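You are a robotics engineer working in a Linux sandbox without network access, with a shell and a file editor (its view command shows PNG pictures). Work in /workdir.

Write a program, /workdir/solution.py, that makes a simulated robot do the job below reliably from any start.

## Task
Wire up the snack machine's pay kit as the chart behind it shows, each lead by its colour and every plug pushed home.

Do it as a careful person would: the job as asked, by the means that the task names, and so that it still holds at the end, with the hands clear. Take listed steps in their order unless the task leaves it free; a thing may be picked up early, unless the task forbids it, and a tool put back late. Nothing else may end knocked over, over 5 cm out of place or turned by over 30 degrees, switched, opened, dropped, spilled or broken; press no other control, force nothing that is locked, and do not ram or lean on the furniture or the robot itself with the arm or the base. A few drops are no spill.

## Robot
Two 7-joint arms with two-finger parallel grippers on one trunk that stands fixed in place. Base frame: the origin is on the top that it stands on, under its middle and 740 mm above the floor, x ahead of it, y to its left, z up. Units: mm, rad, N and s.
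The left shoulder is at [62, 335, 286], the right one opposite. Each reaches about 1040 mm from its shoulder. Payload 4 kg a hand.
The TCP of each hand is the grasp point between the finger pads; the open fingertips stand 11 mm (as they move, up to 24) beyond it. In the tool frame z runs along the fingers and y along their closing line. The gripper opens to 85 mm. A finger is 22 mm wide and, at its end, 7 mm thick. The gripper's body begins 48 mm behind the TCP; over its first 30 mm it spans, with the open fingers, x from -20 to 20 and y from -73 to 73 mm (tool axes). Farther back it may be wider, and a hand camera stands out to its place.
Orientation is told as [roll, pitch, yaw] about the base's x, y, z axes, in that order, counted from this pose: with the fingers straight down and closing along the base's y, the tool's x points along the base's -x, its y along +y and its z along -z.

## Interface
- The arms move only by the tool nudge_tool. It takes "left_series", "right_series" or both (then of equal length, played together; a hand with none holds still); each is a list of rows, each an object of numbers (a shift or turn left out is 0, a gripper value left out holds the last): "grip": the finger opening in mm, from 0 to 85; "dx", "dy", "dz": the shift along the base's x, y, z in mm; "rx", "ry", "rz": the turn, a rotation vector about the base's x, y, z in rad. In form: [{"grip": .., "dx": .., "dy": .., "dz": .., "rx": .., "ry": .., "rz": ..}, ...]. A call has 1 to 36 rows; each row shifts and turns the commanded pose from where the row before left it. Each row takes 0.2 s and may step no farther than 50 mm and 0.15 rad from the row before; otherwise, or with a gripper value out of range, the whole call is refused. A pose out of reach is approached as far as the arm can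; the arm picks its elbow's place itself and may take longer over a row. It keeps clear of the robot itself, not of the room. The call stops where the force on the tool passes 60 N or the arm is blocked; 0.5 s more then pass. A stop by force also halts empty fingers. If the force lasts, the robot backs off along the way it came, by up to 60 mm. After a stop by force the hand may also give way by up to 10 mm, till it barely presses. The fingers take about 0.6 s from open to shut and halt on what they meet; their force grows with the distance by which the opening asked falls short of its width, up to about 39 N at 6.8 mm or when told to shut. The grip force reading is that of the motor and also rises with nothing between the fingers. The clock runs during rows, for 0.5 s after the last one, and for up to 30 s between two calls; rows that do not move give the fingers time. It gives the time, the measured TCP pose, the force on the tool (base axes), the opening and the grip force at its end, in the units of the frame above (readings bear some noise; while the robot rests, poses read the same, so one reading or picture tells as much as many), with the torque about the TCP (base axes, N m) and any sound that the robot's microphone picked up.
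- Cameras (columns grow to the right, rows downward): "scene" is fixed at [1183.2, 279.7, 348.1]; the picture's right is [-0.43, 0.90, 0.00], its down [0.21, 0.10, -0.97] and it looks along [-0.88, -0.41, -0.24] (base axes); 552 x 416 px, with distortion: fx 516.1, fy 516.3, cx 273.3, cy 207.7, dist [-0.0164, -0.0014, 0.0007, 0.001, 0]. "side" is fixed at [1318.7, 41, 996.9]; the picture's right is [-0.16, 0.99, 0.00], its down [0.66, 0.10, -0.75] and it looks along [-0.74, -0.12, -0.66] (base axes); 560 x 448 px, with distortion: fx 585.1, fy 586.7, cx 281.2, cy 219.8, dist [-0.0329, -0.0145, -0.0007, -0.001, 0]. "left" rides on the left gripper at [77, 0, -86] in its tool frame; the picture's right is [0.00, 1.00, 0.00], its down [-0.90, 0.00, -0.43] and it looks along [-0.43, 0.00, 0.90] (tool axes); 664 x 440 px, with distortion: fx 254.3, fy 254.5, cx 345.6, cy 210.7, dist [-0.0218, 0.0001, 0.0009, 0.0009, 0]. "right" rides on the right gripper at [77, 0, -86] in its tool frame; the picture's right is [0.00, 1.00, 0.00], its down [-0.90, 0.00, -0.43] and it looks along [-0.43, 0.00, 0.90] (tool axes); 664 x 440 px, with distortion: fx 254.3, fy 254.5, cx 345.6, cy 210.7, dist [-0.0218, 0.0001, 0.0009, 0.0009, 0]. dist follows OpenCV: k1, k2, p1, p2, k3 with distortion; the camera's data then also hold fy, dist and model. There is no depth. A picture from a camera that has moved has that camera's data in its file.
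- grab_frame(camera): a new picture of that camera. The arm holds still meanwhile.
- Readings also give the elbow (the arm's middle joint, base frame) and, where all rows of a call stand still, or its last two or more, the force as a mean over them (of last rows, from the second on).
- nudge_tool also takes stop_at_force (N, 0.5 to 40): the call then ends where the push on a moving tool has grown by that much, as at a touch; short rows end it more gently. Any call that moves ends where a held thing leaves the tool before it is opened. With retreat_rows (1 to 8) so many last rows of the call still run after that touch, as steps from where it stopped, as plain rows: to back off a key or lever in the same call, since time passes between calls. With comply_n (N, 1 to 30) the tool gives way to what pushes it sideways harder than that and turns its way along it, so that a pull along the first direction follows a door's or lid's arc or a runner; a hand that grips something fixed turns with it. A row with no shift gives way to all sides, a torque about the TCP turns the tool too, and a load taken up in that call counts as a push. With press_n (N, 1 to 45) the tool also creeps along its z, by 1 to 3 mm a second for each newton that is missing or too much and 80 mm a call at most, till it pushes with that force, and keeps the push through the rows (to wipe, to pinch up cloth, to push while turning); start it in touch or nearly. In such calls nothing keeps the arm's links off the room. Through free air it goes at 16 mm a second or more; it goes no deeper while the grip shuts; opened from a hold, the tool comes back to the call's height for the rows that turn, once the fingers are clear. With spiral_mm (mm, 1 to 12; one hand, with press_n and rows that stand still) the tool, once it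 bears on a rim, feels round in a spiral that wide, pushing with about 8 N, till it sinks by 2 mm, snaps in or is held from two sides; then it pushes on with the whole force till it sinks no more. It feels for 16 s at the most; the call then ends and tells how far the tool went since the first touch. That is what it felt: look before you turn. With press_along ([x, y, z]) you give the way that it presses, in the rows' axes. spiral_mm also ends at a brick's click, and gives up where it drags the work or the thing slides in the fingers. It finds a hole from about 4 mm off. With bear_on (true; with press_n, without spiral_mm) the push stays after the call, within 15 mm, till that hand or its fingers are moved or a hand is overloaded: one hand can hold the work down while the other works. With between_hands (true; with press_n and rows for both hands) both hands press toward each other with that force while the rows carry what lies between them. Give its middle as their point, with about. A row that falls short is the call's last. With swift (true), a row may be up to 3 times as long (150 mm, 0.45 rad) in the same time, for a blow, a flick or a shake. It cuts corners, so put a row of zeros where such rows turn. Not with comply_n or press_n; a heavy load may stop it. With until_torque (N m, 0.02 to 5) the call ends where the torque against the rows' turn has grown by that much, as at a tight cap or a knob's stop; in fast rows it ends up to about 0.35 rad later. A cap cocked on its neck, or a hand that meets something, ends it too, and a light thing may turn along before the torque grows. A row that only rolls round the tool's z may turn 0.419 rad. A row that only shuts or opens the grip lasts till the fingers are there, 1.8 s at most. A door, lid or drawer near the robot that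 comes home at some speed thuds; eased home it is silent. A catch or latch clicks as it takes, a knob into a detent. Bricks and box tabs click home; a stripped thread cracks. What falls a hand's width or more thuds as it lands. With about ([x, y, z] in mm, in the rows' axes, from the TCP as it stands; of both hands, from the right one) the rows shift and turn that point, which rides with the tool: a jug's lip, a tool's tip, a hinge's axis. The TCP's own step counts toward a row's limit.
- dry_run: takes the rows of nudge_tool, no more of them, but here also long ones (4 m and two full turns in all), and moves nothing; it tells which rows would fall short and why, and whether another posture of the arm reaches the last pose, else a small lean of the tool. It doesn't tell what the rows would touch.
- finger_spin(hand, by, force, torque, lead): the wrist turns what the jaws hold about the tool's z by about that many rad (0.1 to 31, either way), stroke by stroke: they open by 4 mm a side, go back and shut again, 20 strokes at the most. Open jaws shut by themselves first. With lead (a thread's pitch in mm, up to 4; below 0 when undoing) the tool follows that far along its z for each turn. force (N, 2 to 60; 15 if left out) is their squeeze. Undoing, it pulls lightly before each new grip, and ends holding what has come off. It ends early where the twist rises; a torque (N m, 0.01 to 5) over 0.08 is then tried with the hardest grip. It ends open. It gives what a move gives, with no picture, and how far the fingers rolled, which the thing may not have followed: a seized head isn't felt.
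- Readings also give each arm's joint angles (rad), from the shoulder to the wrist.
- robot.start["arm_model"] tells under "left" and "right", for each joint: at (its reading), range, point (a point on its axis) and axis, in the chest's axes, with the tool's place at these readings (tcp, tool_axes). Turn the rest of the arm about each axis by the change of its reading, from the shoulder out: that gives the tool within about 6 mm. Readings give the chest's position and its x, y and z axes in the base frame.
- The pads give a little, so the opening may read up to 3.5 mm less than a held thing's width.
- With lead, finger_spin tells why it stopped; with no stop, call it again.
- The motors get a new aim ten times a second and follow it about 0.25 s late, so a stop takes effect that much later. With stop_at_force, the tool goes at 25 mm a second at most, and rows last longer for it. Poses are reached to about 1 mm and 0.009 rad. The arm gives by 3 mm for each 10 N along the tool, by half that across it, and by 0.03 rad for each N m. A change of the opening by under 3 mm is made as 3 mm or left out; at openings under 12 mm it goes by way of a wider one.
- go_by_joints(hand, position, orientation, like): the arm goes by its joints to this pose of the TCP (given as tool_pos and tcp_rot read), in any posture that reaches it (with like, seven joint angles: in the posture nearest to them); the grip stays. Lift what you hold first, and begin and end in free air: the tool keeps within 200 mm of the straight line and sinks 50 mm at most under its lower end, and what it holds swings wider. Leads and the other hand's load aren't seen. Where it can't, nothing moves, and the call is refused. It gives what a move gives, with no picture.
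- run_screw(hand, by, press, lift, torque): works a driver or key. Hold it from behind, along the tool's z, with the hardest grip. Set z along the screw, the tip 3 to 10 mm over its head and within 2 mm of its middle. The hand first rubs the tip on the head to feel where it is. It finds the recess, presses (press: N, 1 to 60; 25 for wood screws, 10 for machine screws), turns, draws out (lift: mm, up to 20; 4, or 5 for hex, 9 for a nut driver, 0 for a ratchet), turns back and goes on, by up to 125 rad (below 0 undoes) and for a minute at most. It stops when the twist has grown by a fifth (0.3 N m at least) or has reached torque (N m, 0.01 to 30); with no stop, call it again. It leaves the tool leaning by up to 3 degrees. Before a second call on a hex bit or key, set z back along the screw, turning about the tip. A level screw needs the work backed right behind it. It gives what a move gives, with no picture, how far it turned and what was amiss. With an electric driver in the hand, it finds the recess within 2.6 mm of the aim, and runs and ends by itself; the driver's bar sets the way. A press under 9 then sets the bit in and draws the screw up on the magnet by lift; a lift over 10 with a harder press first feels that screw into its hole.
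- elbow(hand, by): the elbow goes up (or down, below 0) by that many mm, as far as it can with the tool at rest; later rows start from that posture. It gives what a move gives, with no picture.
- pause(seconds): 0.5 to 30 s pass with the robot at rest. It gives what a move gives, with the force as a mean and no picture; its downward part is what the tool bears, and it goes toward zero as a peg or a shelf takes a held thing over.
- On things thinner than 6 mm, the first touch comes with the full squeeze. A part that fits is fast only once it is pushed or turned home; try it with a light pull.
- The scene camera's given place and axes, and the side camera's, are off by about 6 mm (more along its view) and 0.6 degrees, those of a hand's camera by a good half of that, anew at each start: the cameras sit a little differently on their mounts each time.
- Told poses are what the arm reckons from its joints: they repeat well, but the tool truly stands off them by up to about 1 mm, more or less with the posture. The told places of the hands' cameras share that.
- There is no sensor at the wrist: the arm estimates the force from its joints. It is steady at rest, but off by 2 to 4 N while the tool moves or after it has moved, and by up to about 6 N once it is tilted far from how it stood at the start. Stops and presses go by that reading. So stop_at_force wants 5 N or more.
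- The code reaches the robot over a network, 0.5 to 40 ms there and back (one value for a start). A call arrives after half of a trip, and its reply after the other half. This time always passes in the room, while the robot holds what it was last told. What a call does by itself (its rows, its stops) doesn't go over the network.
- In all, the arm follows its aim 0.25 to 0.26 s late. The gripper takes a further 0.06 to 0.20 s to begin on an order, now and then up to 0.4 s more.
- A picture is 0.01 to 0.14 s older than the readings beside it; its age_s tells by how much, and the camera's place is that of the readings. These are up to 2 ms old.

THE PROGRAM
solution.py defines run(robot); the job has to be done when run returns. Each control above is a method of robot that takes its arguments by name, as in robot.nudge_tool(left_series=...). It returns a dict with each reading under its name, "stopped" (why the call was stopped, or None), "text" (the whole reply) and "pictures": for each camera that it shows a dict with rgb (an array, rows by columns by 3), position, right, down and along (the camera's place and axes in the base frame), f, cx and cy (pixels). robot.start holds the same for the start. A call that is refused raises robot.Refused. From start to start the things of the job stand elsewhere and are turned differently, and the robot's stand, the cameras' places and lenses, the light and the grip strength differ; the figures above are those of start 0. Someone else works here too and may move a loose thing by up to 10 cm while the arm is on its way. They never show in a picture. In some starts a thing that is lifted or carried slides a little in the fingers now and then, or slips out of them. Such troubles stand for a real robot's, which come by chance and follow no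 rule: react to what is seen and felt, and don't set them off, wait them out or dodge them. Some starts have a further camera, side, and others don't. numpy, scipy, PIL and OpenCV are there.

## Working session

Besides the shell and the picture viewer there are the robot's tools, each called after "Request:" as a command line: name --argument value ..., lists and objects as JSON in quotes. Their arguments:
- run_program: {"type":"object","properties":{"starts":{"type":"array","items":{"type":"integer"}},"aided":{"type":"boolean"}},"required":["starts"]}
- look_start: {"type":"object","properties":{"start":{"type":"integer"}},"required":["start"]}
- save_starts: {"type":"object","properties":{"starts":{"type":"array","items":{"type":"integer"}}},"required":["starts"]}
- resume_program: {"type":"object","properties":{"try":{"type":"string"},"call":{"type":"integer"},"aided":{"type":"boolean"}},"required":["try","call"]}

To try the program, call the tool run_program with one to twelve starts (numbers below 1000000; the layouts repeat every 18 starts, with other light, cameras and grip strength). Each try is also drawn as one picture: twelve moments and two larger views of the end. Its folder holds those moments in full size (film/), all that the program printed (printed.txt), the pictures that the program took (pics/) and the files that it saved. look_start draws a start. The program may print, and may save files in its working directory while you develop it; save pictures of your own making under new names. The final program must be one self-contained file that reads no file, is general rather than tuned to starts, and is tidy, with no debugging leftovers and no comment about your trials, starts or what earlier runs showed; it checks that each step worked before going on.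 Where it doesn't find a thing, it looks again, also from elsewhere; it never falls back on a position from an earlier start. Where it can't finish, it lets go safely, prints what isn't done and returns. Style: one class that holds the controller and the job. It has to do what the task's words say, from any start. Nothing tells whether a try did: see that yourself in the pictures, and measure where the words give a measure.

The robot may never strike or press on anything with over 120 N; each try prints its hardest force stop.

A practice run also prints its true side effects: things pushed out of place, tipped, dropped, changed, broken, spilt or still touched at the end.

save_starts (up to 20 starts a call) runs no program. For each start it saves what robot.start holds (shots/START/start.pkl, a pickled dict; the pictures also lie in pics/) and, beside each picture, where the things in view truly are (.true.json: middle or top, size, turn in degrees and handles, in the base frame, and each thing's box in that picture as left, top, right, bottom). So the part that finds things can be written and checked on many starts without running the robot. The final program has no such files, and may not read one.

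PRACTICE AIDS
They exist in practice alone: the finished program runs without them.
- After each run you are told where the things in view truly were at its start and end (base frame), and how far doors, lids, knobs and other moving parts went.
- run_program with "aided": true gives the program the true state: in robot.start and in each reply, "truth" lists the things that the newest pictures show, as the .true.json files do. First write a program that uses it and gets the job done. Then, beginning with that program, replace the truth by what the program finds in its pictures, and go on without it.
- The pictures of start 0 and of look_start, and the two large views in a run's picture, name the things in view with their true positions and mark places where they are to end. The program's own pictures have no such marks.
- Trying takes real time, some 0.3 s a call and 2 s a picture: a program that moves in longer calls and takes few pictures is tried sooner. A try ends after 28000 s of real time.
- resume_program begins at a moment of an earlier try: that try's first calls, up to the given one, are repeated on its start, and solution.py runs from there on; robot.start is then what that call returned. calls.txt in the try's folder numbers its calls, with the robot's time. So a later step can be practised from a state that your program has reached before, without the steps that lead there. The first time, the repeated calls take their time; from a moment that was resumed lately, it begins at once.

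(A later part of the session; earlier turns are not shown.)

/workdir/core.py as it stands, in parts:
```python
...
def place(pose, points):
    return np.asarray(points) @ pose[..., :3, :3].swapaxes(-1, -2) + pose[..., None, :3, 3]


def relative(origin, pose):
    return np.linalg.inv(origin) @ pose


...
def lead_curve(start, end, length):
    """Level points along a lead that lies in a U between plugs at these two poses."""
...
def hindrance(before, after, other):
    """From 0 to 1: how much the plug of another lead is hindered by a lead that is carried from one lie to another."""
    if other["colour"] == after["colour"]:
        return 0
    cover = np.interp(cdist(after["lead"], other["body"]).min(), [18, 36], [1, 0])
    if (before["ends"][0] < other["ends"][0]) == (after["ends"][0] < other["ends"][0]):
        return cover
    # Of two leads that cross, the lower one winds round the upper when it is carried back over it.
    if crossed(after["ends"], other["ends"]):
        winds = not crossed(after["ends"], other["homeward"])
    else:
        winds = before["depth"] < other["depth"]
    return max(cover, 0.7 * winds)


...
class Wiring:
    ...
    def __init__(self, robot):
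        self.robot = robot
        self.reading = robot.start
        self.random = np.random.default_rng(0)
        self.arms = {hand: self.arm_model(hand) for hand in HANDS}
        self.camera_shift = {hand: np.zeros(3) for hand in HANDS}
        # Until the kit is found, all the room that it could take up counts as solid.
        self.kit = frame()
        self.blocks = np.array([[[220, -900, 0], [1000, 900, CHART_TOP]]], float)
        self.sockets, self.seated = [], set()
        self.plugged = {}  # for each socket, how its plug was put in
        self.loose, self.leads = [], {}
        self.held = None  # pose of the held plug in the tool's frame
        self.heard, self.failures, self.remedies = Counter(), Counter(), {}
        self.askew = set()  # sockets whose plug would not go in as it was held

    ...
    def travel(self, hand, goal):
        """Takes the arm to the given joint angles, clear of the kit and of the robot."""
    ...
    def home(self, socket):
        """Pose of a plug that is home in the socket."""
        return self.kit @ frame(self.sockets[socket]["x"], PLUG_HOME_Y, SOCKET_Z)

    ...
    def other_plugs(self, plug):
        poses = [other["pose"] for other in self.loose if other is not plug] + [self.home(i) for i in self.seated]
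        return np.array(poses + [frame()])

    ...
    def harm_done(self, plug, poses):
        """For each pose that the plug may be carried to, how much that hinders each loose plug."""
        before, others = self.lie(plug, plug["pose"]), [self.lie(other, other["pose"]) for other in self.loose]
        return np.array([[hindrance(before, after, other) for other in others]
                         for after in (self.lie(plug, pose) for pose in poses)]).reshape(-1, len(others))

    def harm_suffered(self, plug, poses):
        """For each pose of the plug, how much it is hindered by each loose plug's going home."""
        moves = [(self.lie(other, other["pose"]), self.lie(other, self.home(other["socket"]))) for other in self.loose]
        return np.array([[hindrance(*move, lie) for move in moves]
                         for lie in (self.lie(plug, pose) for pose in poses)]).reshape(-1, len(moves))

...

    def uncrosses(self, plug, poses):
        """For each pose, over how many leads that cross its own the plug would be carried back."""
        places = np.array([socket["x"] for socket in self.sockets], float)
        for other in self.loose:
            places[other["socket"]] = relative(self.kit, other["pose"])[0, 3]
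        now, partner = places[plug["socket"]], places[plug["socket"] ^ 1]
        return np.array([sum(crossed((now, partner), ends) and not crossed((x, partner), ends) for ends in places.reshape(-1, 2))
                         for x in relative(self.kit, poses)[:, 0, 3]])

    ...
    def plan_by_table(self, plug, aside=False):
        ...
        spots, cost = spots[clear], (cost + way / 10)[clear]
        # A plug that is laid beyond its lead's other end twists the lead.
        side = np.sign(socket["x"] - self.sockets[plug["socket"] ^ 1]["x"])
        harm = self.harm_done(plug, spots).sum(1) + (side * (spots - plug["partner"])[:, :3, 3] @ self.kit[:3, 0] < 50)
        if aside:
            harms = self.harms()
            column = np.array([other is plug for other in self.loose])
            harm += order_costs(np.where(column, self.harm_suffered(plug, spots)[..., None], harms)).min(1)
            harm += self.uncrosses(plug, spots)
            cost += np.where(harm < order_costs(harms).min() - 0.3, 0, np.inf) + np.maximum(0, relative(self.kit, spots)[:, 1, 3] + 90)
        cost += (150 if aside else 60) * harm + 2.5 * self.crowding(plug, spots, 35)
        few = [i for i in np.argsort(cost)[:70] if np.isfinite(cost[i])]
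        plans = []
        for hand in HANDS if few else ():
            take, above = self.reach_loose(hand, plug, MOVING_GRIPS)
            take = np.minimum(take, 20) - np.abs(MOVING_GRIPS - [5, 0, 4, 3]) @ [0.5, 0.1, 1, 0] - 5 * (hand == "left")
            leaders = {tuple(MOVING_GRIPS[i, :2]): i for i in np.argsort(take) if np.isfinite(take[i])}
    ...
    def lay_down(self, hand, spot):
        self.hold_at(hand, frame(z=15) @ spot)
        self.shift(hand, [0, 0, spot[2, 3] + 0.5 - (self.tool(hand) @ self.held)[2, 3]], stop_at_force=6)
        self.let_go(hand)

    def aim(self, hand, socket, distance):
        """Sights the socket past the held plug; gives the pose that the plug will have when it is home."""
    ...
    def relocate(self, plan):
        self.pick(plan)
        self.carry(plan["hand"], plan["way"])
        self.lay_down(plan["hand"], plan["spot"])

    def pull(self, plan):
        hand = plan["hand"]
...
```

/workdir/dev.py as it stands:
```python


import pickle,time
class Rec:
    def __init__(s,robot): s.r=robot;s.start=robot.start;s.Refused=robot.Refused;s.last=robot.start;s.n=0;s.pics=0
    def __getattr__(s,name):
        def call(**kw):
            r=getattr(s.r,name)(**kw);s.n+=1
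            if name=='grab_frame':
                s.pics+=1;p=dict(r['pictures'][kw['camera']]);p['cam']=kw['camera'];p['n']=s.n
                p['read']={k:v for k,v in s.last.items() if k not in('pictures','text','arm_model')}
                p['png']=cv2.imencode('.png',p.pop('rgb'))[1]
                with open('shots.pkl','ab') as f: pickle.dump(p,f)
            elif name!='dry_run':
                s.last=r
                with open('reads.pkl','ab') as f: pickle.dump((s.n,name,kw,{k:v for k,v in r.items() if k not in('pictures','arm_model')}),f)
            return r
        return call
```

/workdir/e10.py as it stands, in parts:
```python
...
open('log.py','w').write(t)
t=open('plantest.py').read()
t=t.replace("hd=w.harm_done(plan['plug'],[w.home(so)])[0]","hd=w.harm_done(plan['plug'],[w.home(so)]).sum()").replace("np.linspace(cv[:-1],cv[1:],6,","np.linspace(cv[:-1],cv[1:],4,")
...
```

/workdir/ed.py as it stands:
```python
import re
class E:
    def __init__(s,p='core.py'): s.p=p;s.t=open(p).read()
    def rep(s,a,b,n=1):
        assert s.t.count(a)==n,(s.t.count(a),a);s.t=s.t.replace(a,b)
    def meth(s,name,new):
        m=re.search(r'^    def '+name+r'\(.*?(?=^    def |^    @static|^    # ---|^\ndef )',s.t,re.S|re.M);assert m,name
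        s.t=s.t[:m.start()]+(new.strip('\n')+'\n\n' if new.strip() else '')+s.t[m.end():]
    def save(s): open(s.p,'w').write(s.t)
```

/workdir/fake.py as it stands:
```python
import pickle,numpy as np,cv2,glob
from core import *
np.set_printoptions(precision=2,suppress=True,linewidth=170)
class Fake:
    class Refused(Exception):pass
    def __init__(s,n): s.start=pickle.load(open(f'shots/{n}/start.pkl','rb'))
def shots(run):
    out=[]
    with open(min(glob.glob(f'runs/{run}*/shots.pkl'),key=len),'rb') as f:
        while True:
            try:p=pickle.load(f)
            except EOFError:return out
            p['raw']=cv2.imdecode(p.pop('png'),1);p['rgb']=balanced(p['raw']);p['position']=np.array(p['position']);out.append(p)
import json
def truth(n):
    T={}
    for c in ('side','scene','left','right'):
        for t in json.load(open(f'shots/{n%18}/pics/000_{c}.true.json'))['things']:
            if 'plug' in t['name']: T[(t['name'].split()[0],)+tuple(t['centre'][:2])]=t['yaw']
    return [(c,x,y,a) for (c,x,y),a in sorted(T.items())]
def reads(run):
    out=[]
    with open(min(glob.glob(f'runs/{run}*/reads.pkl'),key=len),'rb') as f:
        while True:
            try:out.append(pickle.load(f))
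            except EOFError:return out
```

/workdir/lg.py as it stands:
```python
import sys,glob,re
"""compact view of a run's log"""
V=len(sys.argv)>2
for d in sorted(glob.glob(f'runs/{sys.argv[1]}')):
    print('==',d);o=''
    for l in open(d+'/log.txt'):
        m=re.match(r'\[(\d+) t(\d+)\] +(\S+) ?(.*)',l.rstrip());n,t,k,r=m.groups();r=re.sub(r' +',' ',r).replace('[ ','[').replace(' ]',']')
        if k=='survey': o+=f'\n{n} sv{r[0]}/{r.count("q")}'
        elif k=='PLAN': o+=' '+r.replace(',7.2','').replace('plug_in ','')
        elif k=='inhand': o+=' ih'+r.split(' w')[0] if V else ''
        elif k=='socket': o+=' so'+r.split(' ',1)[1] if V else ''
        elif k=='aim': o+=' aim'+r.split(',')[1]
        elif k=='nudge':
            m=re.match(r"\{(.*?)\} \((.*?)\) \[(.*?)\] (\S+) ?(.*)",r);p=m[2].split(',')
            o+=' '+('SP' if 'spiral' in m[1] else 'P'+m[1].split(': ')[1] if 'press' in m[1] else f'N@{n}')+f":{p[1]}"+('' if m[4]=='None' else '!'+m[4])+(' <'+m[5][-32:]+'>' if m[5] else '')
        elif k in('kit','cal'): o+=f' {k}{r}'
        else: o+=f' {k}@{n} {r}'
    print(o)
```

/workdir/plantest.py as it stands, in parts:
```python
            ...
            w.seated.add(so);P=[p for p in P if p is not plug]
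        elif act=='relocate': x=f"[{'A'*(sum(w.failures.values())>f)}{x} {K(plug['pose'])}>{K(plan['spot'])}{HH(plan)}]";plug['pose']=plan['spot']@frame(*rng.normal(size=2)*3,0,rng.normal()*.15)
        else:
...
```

```bash
cd /workdir && python3 lg.py '028_start26' | sed -e 's/travel@[0-9]* [a-z]* off [0-9.]* gap [0-9]*//g' -e 's/PRINT@[0-9]* Setback://' | cut -c1-270; grep -l LEANT runs/028*/log.txt
```

```text
== runs/028_start26
 kit[457.14 192.23 45.78] kit[460. 183.47 45.6] calleft [-0.41 6.41 0.22] calright [1.05 2.36 -3.37] kit[453.05 177.4 44.91]
57 sv3/8 yellow (-327.7,-191.2,26) -> -310 right [13. 0. 8. 4.5] m34 h0.1/0.0 0s aim-14.5 P10:-18.9 P16:-17.6 P22:-13.4!snap P3:-13.6
92 sv3/7 blue (277.9,-93.2,-17) -> 310 relocate left [-10 0 4 3] m20 spot(120.0,-65.0,-0) h0.0/0.0 3s
111 sv1/7 red (-264.1,-160.6,36) -> -190 right [13. 0. 8. 4.5] m37 h0.0/0.0 0s aim-13.8 P10:-19.7 P16:-17.4 P22:-13.1!snap P3:-13.2
140 sv2/6 blue (6.9,-30.0,-8) -> 25 relocate right [10 0 4 3] m29 spot(-150.0,-160.0,-0) h1.0/0.0 22s
157 sv1/6 green (23.0,-145.3,17) -> -25 right [3. 0. 8. 6.] m28 h0.0/0.0 1s aim-13.7 P10:-19.0 P16:-17.4 P22:-12.8!snap P3:-12.9
180 sv1/5 green (162.1,-101.8,-6) -> 190 relocate left [-10 0 4 3] m35 spot(60.0,-48.0,-0) h0.0/0.0 1s
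205 sv1/5 blue (106.3,-53.7,-21) -> 310 left [3. 0. 8. 6.] m-4 h0.0/0.0 0s GO@218 stopped (left hand): the held thing left the tool; the commanded pose is now the measured one None RECOVER@218   the left arm met something: stopped (left hand): the held thing left the to
224 sv1/5 blue (168.8,-47.8,-30) -> 310 left [3. 0. 8. 6.] m-4 h0.0/0.0 0s  aim-12.8 P10:-18.3 P16:-16.3 P22:-12.1!snap P3:-12.1
253 sv1/4 green (119.3,-39.3,40) -> 190 left [13. 0. 4. 4.5] m-4 h0.0/0.0 0s  aim-14.1 P10:-18.7 P16:-17.4 P22:-12.7!snap P3:-12.8
285 sv1/3 yellow (-99.4,-161.5,-5) -> 75 relocate right [-10 0 4 3] m45 spot(-60.0,-120.0,-0) h0.5/0.0 3s
302 sv1/3 yellow (-57.3,-113.4,-0) -> 75 right [13. 0. 4. 4.5] m13 h0.0/0.0 0s aim-14.4 P10:-19.2 P16:-18.0 P22:-13.3!snap P3:-13.3
326 sv1/2 red (-145.9,-75.6,43) -> -75 right [13. 0. 8. 4.5] m39 h0.0/0.0 0s aim-13.4 P10:-19.4 P16:-16.5 P22:-12.7!snap P3:-12.9
347 sv1/1 blue (-12.7,-97.4,110) -> 25 pull right None m-47 at(19.3,-84.3,26.8,21)[46.66 17.97 0.] h0.0/0.0 COV 4s
363 sv1/1 blue (33.5,-97.4,124) -> 25 right [3. 0. 8. 6.] m21 h0.0/0.0 0s RECOVER@367   another lead lies over the blue plug.
371 sv1/1 blue (26.7,-102.1,124) -> 25 pull left None m-49 at(36.6,-99.4,24.5,45)[-35.45 -35.26 0.] h0.0/0.0 9s RECOVER@379   the fingers closed to 15.1 mm, not on what they were meant to. seated@396 0.93/-1.0 0.93/-0.2 0.93/-0.4 0.92/1.1 0.93/-0.1 0.97/-1.4 0.11/2.8 0.
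400 sv1/1 blue (31.0,-105.7,135) -> 25 left [5. 0. 6. 5.8] m18 h0.0/0.0 0s RECOVER@407   another lead lies over the blue plug.
412 sv1/1 blue (31.3,-105.2,135) -> 25 pull left None m-42 at(39.0,-100.1,24.5,54)[-49.87 -3.57 0.] h0.0/0.0 8s RECOVER@420   the fingers closed to 15.6 mm, not on what they were meant to.
426 sv1/1 blue (25.9,-117.0,141) -> 25 pull right None m-44 at(54.0,-202.2,26.5,21)[16.17 47.31 0.] h0.0/0.0 COV 9s
444 sv1/1 blue (36.6,-107.5,130) -> 25 right [5. 0. 6. 5.8] m17 h0.0/0.0 0s RECOVER@448   another lead lies over the blue plug.
453 sv1/1 blue (24.8,-115.5,140) -> 25 pull right None m-38 at(23.4,-190.0,24.5,6)[7.86 49.38 0.] h0.0/0.0 COV 8s
470 sv1/1 blue (26.1,-88.2,112) -> 25 left [7. 0. 4. 5.4] m16 h0.0/0.0 0s RECOVER@478   another lead lies over the blue plug.
482 sv1/1 blue (13.4,-92.9,115) -> 25 pull right None m-54 at(2.1,-176.0,24.5,-159)[8.31 -79.57 0.] h0.0/0.0 COV 8s
500 sv1/1 blue (25.7,-106.3,79) -> 25 right [3. 0. 8. 6.] m22 h0.0/0.0 0s RECOVER@504   another lead lies over the blue plug.
513 sv2/1 blue (15.5,-104.9,68) -> 25 pull right None m-86 at(174.1,-152.9,26.8,144)[35.87 34.83 0.] h0.0/0.0 COV 7s
529 sv1/1 blue (31.3,-102.2,87) -> 25 left [10. 0. 8. 5.] m9 h0.0/0.0 0s RECOVER@537   another lead lies over the blue plug.
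540 sv1/1 blue (19.1,-104.2,86) -> 25 pull right None m-92 at(178.6,-160.1,25.3,10)[45.75 65.63 0.] h0.0/0.0 COV 6s
558 sv1/1 blue (32.7,-98.0,97) -> 25 left [13. 0. 4. 4.5] m18 h0.0/0.0 0s RECOVER@565   the blue plug is no longer where it was seen.
577 sv2/1 blue (19.0,-100.4,98) -> 25 pull right None m-56 at(38.0,-204.7,26.5,36)[23.89 43.92 0.] h0.0/0.0 COV 8s
595 sv1/1 blue (53.6,-84.9,111) -> 25 left [3. 0. 8. 6.] m16 h0.0/0.0 0s RECOVER@602   the blue plug is no longer where it was seen.
607 sv1/1 blue (46.1,-81.3,124) -> 25 right [3. 0. 8. 6.] m15 h0.0/0.0 0s RECOVER@611   the blue plug is no longer where it was seen. seated@624 0.92/-1.0 0.93/-0.3 0.92/-0.5 0.89/2.0 0.93/-2.4 0.96/-1.4 0.11/2.6 0.79/-1.6 proud [3] P10:-10.7 P16:-9.8 P22:-9.7 P28:-9.7 
642 sv1/1 blue (44.4,-80.3,124) -> 25 pull right None m-122 at(34.6,-186.8,26.8,24)[49.94 -62.49 0.] h0.0/0.0 7s
656 sv1/1 blue (43.1,-92.4,84) -> 25 left [7. 0. 4. 5.4] m16 h0.0/0.0 0s RECOVER@662   the blue plug is no longer where it was seen.
670 sv2/1 blue (42.9,-92.6,85) -> 25 left [10. 0. 8. 5.] m13 h0.0/0.0 0s RECOVER@675   the blue plug is no longer where it was seen. seated@689 0.91/-0.8 0.94/-0.0 0.91/-0.2 0.91/-1.8 0.93/-0.0 0.96/-1.3 0.10/-4.6 0.81/-1.4 proud []
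694 sv1/1 blue (37.2,-96.1,81) -> 25 right [5. 0. 6. 5.8] m13 h0.0/0.0 0s RECOVER@703   the fingers closed to 22.4 mm, not on what they were meant to.
709 sv1/1 blue (52.1,-85.1,91) -> 25 pull left None m-88 at(125.5,-97.7,26.5,-66)[55.36 -57.75 0.] h0.0/0.0 4s RECOVER@719   the fingers closed to 0.0 mm, not on what they were meant to.
726 sv1/1 blue (36.8,-94.4,78) -> 25 pull left None m-82 at(92.6,-131.2,26.8,-90)[61.15 -51.59 0.] h0.0/0.0 7s
747 sv1/1 blue (49.6,-142.4,91) -> 25 pull right None m-79 at(137.0,-172.1,26.5,-141)[-32.06 73.3 0.] h0.0/0.0 COV 5s
763 sv1/1 blue (33.8,-146.9,-83) -> 25 right [5. 0. 6. 5.8] m30 h0.0/0.0 0s RECOVER@766   the blue plug is no longer where it was seen.
769 sv1/1 blue (33.8,-146.9,-82) -> 25 right [16. 0. 4. 3.8] m33 h0.0/0.0 0s RECOVER@773   the blue plug is no longer where it was seen. seated@785 0.91/-0.8 0.93/-0.2 0.92/-0.3 0.92/-1.8 0.94/-0.2 0.98/-1.4 0.09/2.6 0.80/-1.5 proud []
790 sv1/1 blue (33.9,-146.7,-83) -> 25 right [16. 0. 4. 3.8] m33 h0.0/0.0 0s RECOVER@794   the blue plug is no longer where it was seen.
798 sv1/1 blue (48.7,-138.3,105) -> 25 pull left None m-78 at(164.0,-130.9,25.3,-147)[47.87 -14.43 0.] h0.0/0.0 COV 5s  N@811:-140.9 <): the force on the tool changed> RECOVER@811   the left arm met something: stopped in row 3 (left hand): the force on the tool changed 
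820 sv1/1 blue (56.4,-148.5,-44) -> 25 pull left None m-84 at(91.2,-155.4,25.3,-23)[23.32 -76.53 0.] h0.0/0.0 COV 7s N@836:-155.7 <): the force on the tool changed> RECOVER@836   the left arm met something: stopped in row 1 (left hand): the force on the tool changed by 
860 sv1/1 blue (50.0,-143.6,106) -> 25 pull right None m-73 at(115.7,-168.7,26.8,174)[12.29 -79.05 0.] h0.0/0.0 COV 7s
877 sv1/1 blue (41.0,-139.7,-82) -> 25 right [5. 0. 6. 5.8] m30 h0.0/0.0 0s RECOVER@880   the blue plug is no longer where it was seen.
883 sv1/1 blue (40.5,-141.3,106) -> 25 pull right None m-75 at(54.2,-205.7,25.3,174)[49.74 -5.09 0.] h0.0/0.0 COV 8s
901 sv1/1 blue (54.6,-135.6,142) -> 25 pull right None m-85 at(80.2,-198.2,26.8,11)[61.96 -50.61 0.] h0.0/0.0 COV 8s
917 sv1/1 blue (44.9,-141.3,-24) -> 25 pull left None m-103 at(38.1,-199.8,25.3,156)[57.47 -55.65 0.] h0.0/0.0 COV 8s
949 sv2/1 blue (34.3,-136.0,119) -> 25 pull right None m-71 at(13.4,-210.8,26.5,169)[5.35 -79.82 0.] h0.0/0.0 COV 8s
967 sv1/1 blue (-6.6,-152.1,92) -> 25 right [7. 0. 4. 5.4] m27 h0.0/0.0 0s aim-12.3 P10:-16.3 P16:-16.3 P22:-14.4 P28:-9.1!snap P3:-9.3 seated@1005 0.92/-0.9 0.93/0.4 0.92/-0.3 0.92/-1.7 0.94/0.4 0.98/-0.9 0.91/-0.2 0.79/-1.6 proud [] PRINT@1006 All eight plugs are home
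```

```bash
cd /workdir && cat t7.py vs.py | head -70; python3 t7.py 028_start26:2:11
```

```text
from fake import *
import sys
C=dict(red=(0,0,220),yellow=(0,190,220),green=(0,150,0),blue=(220,60,0))
def states(run):
    out=[]
    with open(f'runs/{run}/state.pkl','rb') as f:
        while True:
            try:out.append(pickle.load(f))
            except EOFError:return out
def revive(d):
    w=Wiring.__new__(Wiring);w.__dict__.update(d);w.remedies={};return w
def draw(w,tag,model=True):
    im=np.full((190,420,3),255,np.uint8);K=np.linalg.inv(w.kit)
    px=lambda p:np.c_[(p[:,0]+420)/2,(20-p[:,1])/2].astype(int)
    for c in COLOURS:
        if len(w.leads[c]):
            q=px(place(K,w.leads[c]));q=q[(q[:,1]<190)&(q[:,0]>=0)&(q[:,0]<420)];im[q[:,1],q[:,0]]=np.array(C[c])*.4+150
        so=w.sockets_for(c);E=[next((p['pose'] for p in w.loose if p['socket']==i),w.home(i)) for i in so]
        if model: cv=lead_curve(*E,w.sockets[so[0]]['length']);cv2.polylines(im,[px(place(K,np.c_[cv,0*cv[:,0]]))],False,C[c])
        for i in so: cv2.line(im,((w.sockets[i]['x']+420)//2,0),((w.sockets[i]['x']+420)//2,8),C[c],5 if i in w.seated else 1)
    for p in w.loose: cv2.line(im,*px(place(K@p['pose'],[[0,-12,0],[0,12,0]])).tolist(),C[p['colour']],7)
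    cv2.putText(im,tag,(5,180),0,.5,(255,0,255),1);cv2.rectangle(im,(0,0),(419,189),(0,0,0));return im
def sheet(ims):
    while len(ims)%3: ims.append(ims[0]*0)
    cv2.imwrite('v/s.png',np.vstack([np.hstack(ims[i:i+3]) for i in range(0,len(ims),3)]))
if __name__=='__main__':
    ims=[]
    for a in sys.argv[1:]:
        run,*r=a.split(':');S=states(run)
        for n,d in S:
            if not r or int(r[0])<=n<=int(r[1]): ims.append(draw(revive(d),f'{run[4:]} {n}'))
    sheet(ims[:21])
"""vs.py RUN n1 n2 ... : montage of the shots nearest at/after these calls (turned upright)"""
import sys
from fake import *
S=shots(sys.argv[1]);ims=[]
for n in map(int,sys.argv[2:]):
    p=next(p for p in S if p['n']>=n);im=p['raw'][...,::-1]
    if p['cam'] in HANDS: im=im[::-1,::-1]
    im=cv2.resize(np.ascontiguousarray(im),(664,440));cv2.putText(im,f"{p['n']} {p['cam']}",(5,20),0,.7,(255,0,255),2);ims.append(im)
while len(ims)%2: ims.append(ims[0]*0)
cv2.imwrite('v/s.png',np.vstack([np.hstack(ims[i:i+2]) for i in range(0,len(ims),2)]))Traceback (most recent call last):
  File "/workdir/t7.py", line 32, in <module>
    sheet(ims[:21])
    ~~~~~^^^^^^^^^^
  File "/workdir/t7.py", line 25, in sheet
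    cv2.imwrite('v/s.png',np.vstack([np.hstack(ims[i:i+3]) for i in range(0,len(ims),3)]))
                          ~~~~~~~~~^^^^^^^^^^^^^^^^^^^^^^^^^^^^^^^^^^^^^^^^^^^^^^^^^^^^^^
    return _nx.concatenate(arrs, 0, dtype=dtype, casting=casting)
           ~~~~~~~~~~~~~~~^^^^^^^^^^^^^^^^^^^^^^^^^^^^^^^^^^^^^^^
ValueError: need at least one array to concatenate
```

```bash
cd /workdir && python3 t7.py 028_start26:130:480
```

```text
(no output)
```

View /workdir/v/s.png

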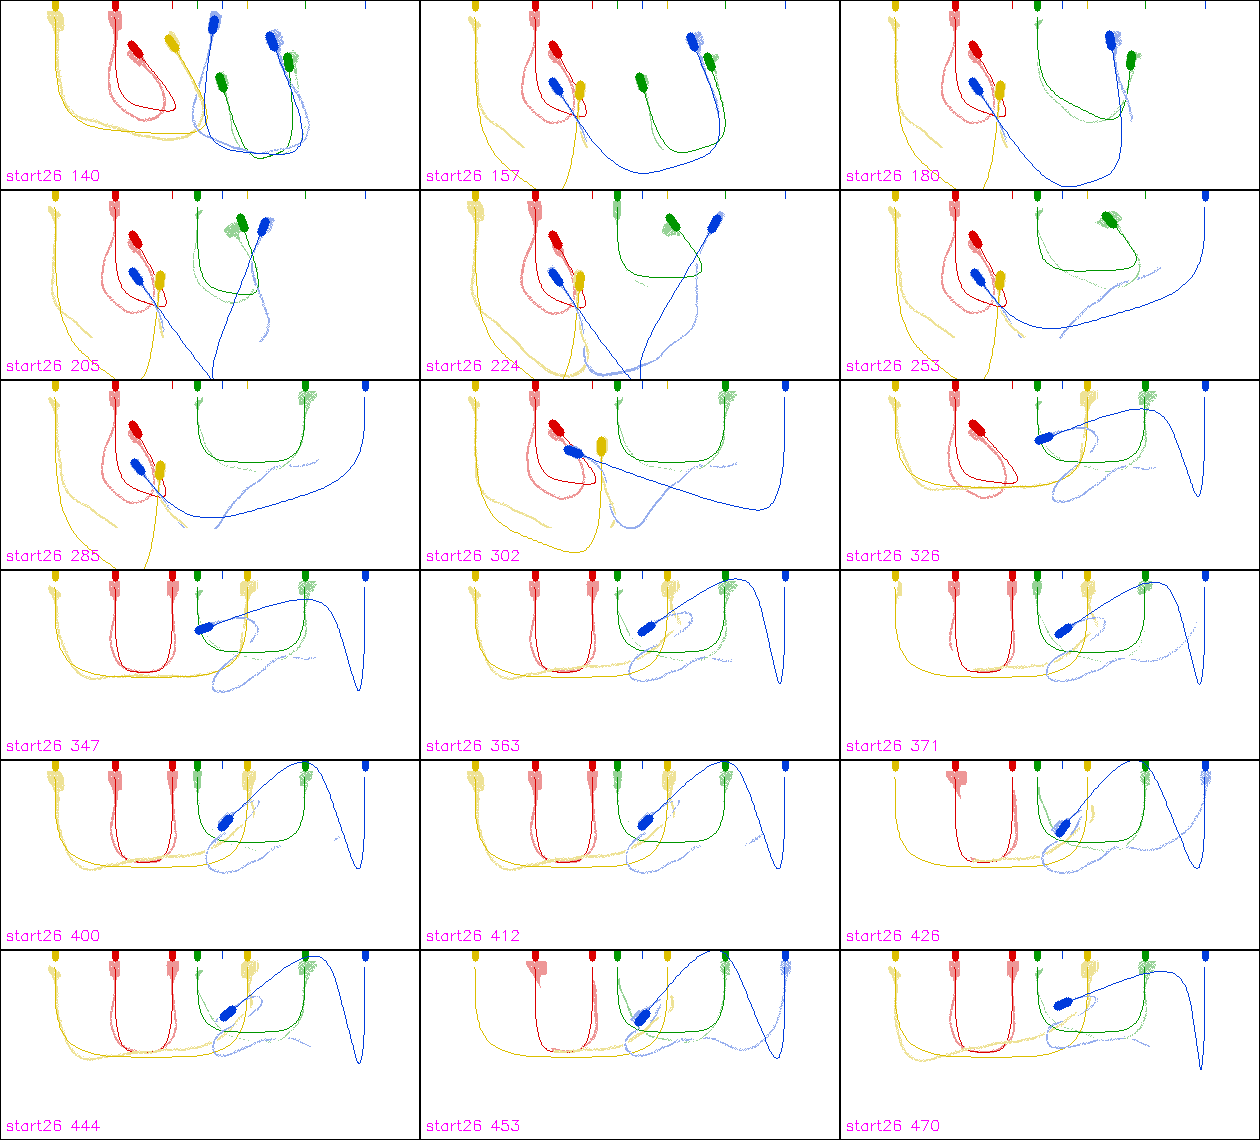

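```bash
cd /workdir && python3 vs.py 028_start26 346 367 565 766
```

```text
(no output)
```

View /workdir/v/s.png

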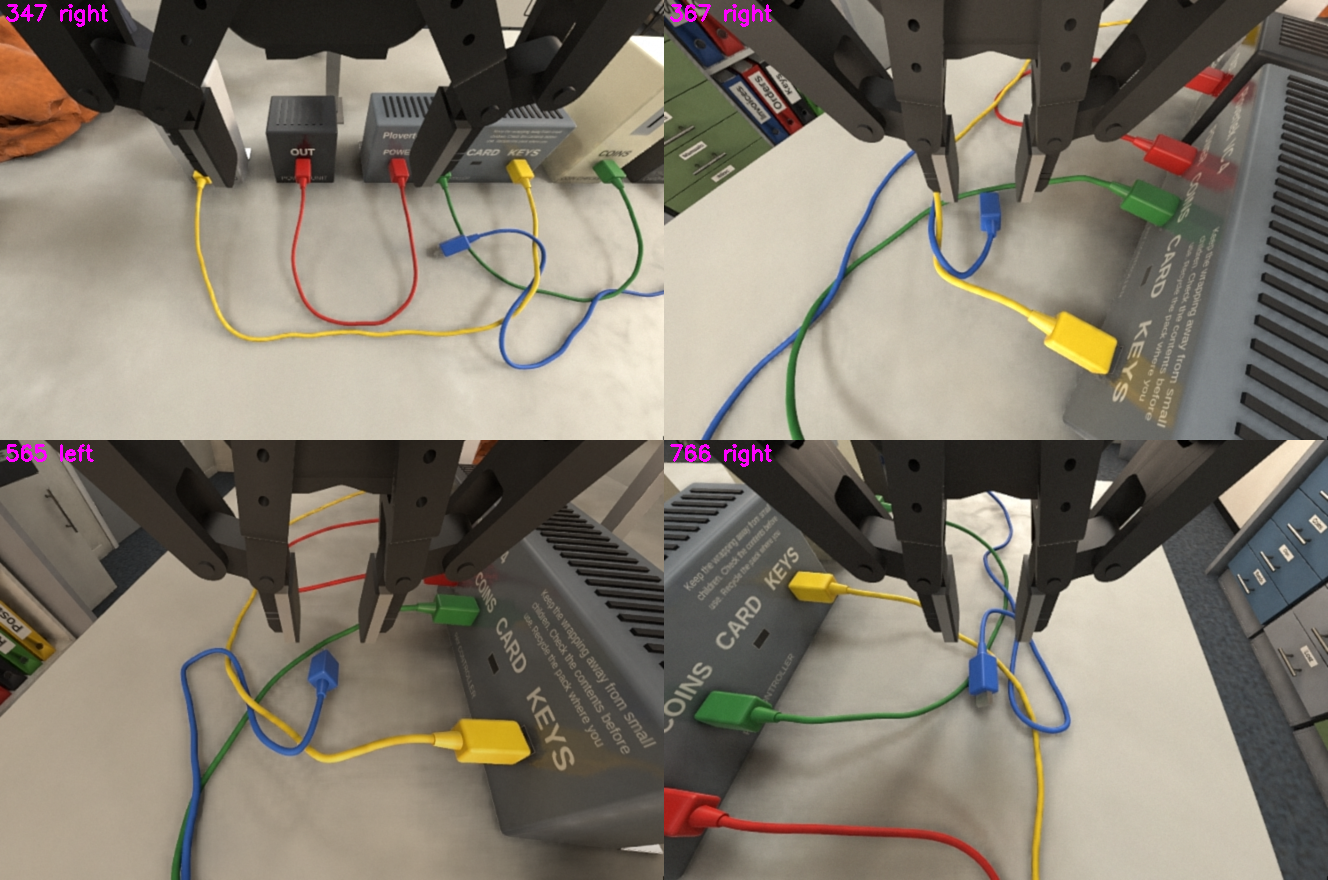

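```bash
cd /workdir && cat > e13.py <<'E'
from ed import *
e=E()
e.rep('''        winds = before["depth"] < other["depth"]
''','''        winds = before["layer"] < other["layer"]
''')
e.meth('lie','''
    def lie(self, plug, pose=None):
        """How the plug's lead lies, now or with the plug carried to the pose: the part that moves with the plug,
        the plug's body, its rank in a pile, and the places of both ends along the boxes, also with the plug home."""
        socket = self.sockets[plug["socket"]]
        pose, carried = (plug["pose"], self.carried[plug["socket"]]) if pose is None else (pose, np.inf)
        (x, partner), (y, _) = relative(self.kit, np.array([pose, plug["partner"]]))[:, :2, 3].T
        return {"colour": plug["colour"], "lead": lead_curve(pose, plug["partner"], socket["length"])[:85],
                "body": place(pose, [[0, 8, 0], [0, -15, 0]])[:, :2], "layer": (carried, -y),
                "ends": (x, partner), "homeward": (socket["x"], partner)}
''')
e.rep('''self.lie(plug, plug["pose"]), [self.lie(other, other["pose"]) for other in self.loose]''','''self.lie(plug), [self.lie(other) for other in self.loose]''')
e.rep('''(self.lie(other, other["pose"]), self.lie(other, self.home''','''(self.lie(other), self.lie(other, self.home''')
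e.meth('uncrosses','''
    def passes(self, plug, poses):
        """For each pose, past how many other plugs, loose or home, the plug would be carried."""
        now, then = relative(self.kit, plug["pose"])[0, 3], relative(self.kit, poses)[:, 0, 3, None]
        others = relative(self.kit, self.other_plugs(plug))[:-1, 0, 3]
        return ((now < others) != (then < others)).sum(1)
''')
e.rep('''harm += self.uncrosses(plug, spots)''','''harm += self.passes(plug, spots)''')
e.rep('''        self.loose, self.leads = [], {}
''','''        self.loose, self.leads = [], {}
        self.carried = Counter()  # for each socket, when its plug was last laid on the table
''')
e.rep('''        self.lay_down(plan["hand"], plan["spot"])
''','''        self.lay_down(plan["hand"], plan["spot"])
        self.carried[plan["plug"]["socket"]] = self.reading["time"]
''')
e.save()
p=E('plantest.py')
p.rep('''elif act=='relocate': x=''','''elif act=='relocate': w.carried[so]=k+1;x=''')
p.save()
E
python3 e13.py && (python3 plantest.py 0 2 4 6 8 10 12 14 16 > pa.txt & python3 plantest.py 1 3 5 7 9 11 13 15 17 > pb.txt; wait); cat pa.txt pb.txt | sort -n | sed -e 's/Lt-\?[0-9]*/L/g' -e 's/t-\?[0-9]*//g' -e 's#/[0-9]##g'
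```

```text
0 : -310L [-190L -220,-128>-210,-48] -190L 190 -75 75 25 -25 310L 9s
1 : 310L [-190L -281,-94>-210,-48] [-310 -349,-94>-270,-48] -310L -190L 190 25 -25 75 -75 12s
2 : [PULL -310 -327,-53>-282,-72 L68] [-310L -282,-72>-180,-48] -310L 310L -190L 190 25 [A75 -50,-94>-60,-120] -25 75 -75 38s
3 : [-310 -193,-141>-180,-65] -310L 310L [PULL -190 -272,-32>-184,-114 L48] -190 -75 [A25 -5,-151>0,-240] 75 190 -25 25 40s
4 : [-310 -301,-196>-180,-65] -310L 310L -190L 190 -75 25 -25!0.3 75 16s
5 : -310 -190 -75 75 25 [-25 78,-189>-30,-65] 310L [190L 213,-150>120,-48] 190L -25 13s
6 : -310 [PULL 310L 298,-46>200,-116 L48] [310L 200,-116>180,-90] 310L -190 -75 25 75 [-25L 113,-126>120,-65] -25L [190L 249,-92>120,-48] 190L 17s
7 : -310 -190 [PULL 190L 232,-40>170,-85 L68] -75 [A75 7,-99>-30,-200] 25 -25L [310L 294,-145>90,-90] 310L [190L 170,-85>120,-48] 190L 75 28s
8 : -310 [310L 275,-99>90,-65] 310L -190 [190L 155,-108>90,-48] 190L [A-25 21,-148>60,-90] 25 -25 75L -75 26s
9 : [-310 -335,-61>-270,-48] -310L 310L -190 190 [A25 41,-123>120,-90] 75 -75 -25 25 28s
10 : [-310 -315,-144>-180,-65] -310L [PULL -190 -253,1>-184,-83 L88] -190 190 -75 25 310L [A75 -41,-85>-60,-200] -25 75 31s
11 : [PULL -310 -336,-31>-317,-61 L148] [-310L -317,-61>-180,-48] -310L 310L -190L 190 25 75 -75 [-25 -13,-33>-30,-65] -25 20s
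12 : [-310 -322,-159>-180,-65] -310L 310L -190L 190L -75 25 75 -25 7s
13 : [-310 -310,-96>-240,-48] -310L 310L [-190 -201,-125>-210,-90] -190 190 -75 25 [A-25 82,-48>120,-90] 75 -25 28s
14 : [-310 -286,-121>-210,-48] -310L 310L 190 [A25 69,-75>60,-240] 75 -190L -75 -25 25 29s
15 : -310 [310L 297,-114>180,-90] 310L -190 -75 [A75 2,-122>-30,-160] 25 [PULL 190 225,-187>137,-183 L127] 75 -25 [190 137,-183>60,-65] [PULL 190COV 63,-68>-24,-101 L108] [190L -24,-101>120,-48] 190L 44s
16 : -310 [310L 330,-120>150,-120] [310L 150,-120>180,-65] 310L -190 25 [A75 -49,-149>-120,-120] -75 -25 [190L 225,-129>90,-48] 190L [75 -122,-118>-120,-90] 75L 59s
17 : -310 [310L 310,-70>180,-90] 310L -190 [190L 242,-95>180,-65] -75 25 [A75 -25,-168>0,-200] -25L 75 [190L 177,-64>120,-48] 190L 21s
```

```bash
cd /workdir && cp core.py core_029.py && cat core.py dev.py log.py > solution.py && python3 -c "import solution"
cat > sm.sh <<'E'
#!/bin/bash
# short log: only plans and troubles
python3 lg.py "$1" | grep -v '^ kit' | sed -E -e 's/ ?travel@[0-9]* [a-z]* off [0-9.]* gap [0-9]*//g' -e 's/PRINT@[0-9]* Setback://' -e 's/ \[[0-9. -]*\] m/ m/' -e 's/ aim[-0-9.]*( P[0-9]*:[-0-9.]*)*!snap P3:[-0-9.]*/ OK/' -e 's/ sv[0-9]\/[0-9]//' -e 's/ h0.0\/0.0//' -e 's/ [0-9]*s( |$)/ /' -e 's/(seated@[0-9]*) [-0-9.\/ ]*/\1 /' -e 's/\.[0-9]([,)])/\1/g' -e 's/relocate/REL/' -e 's/right/R/' -e 's/left/L/' | cut -c1-${2:-200}
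E
chmod +x sm.sh
```

```text
(no output)
```

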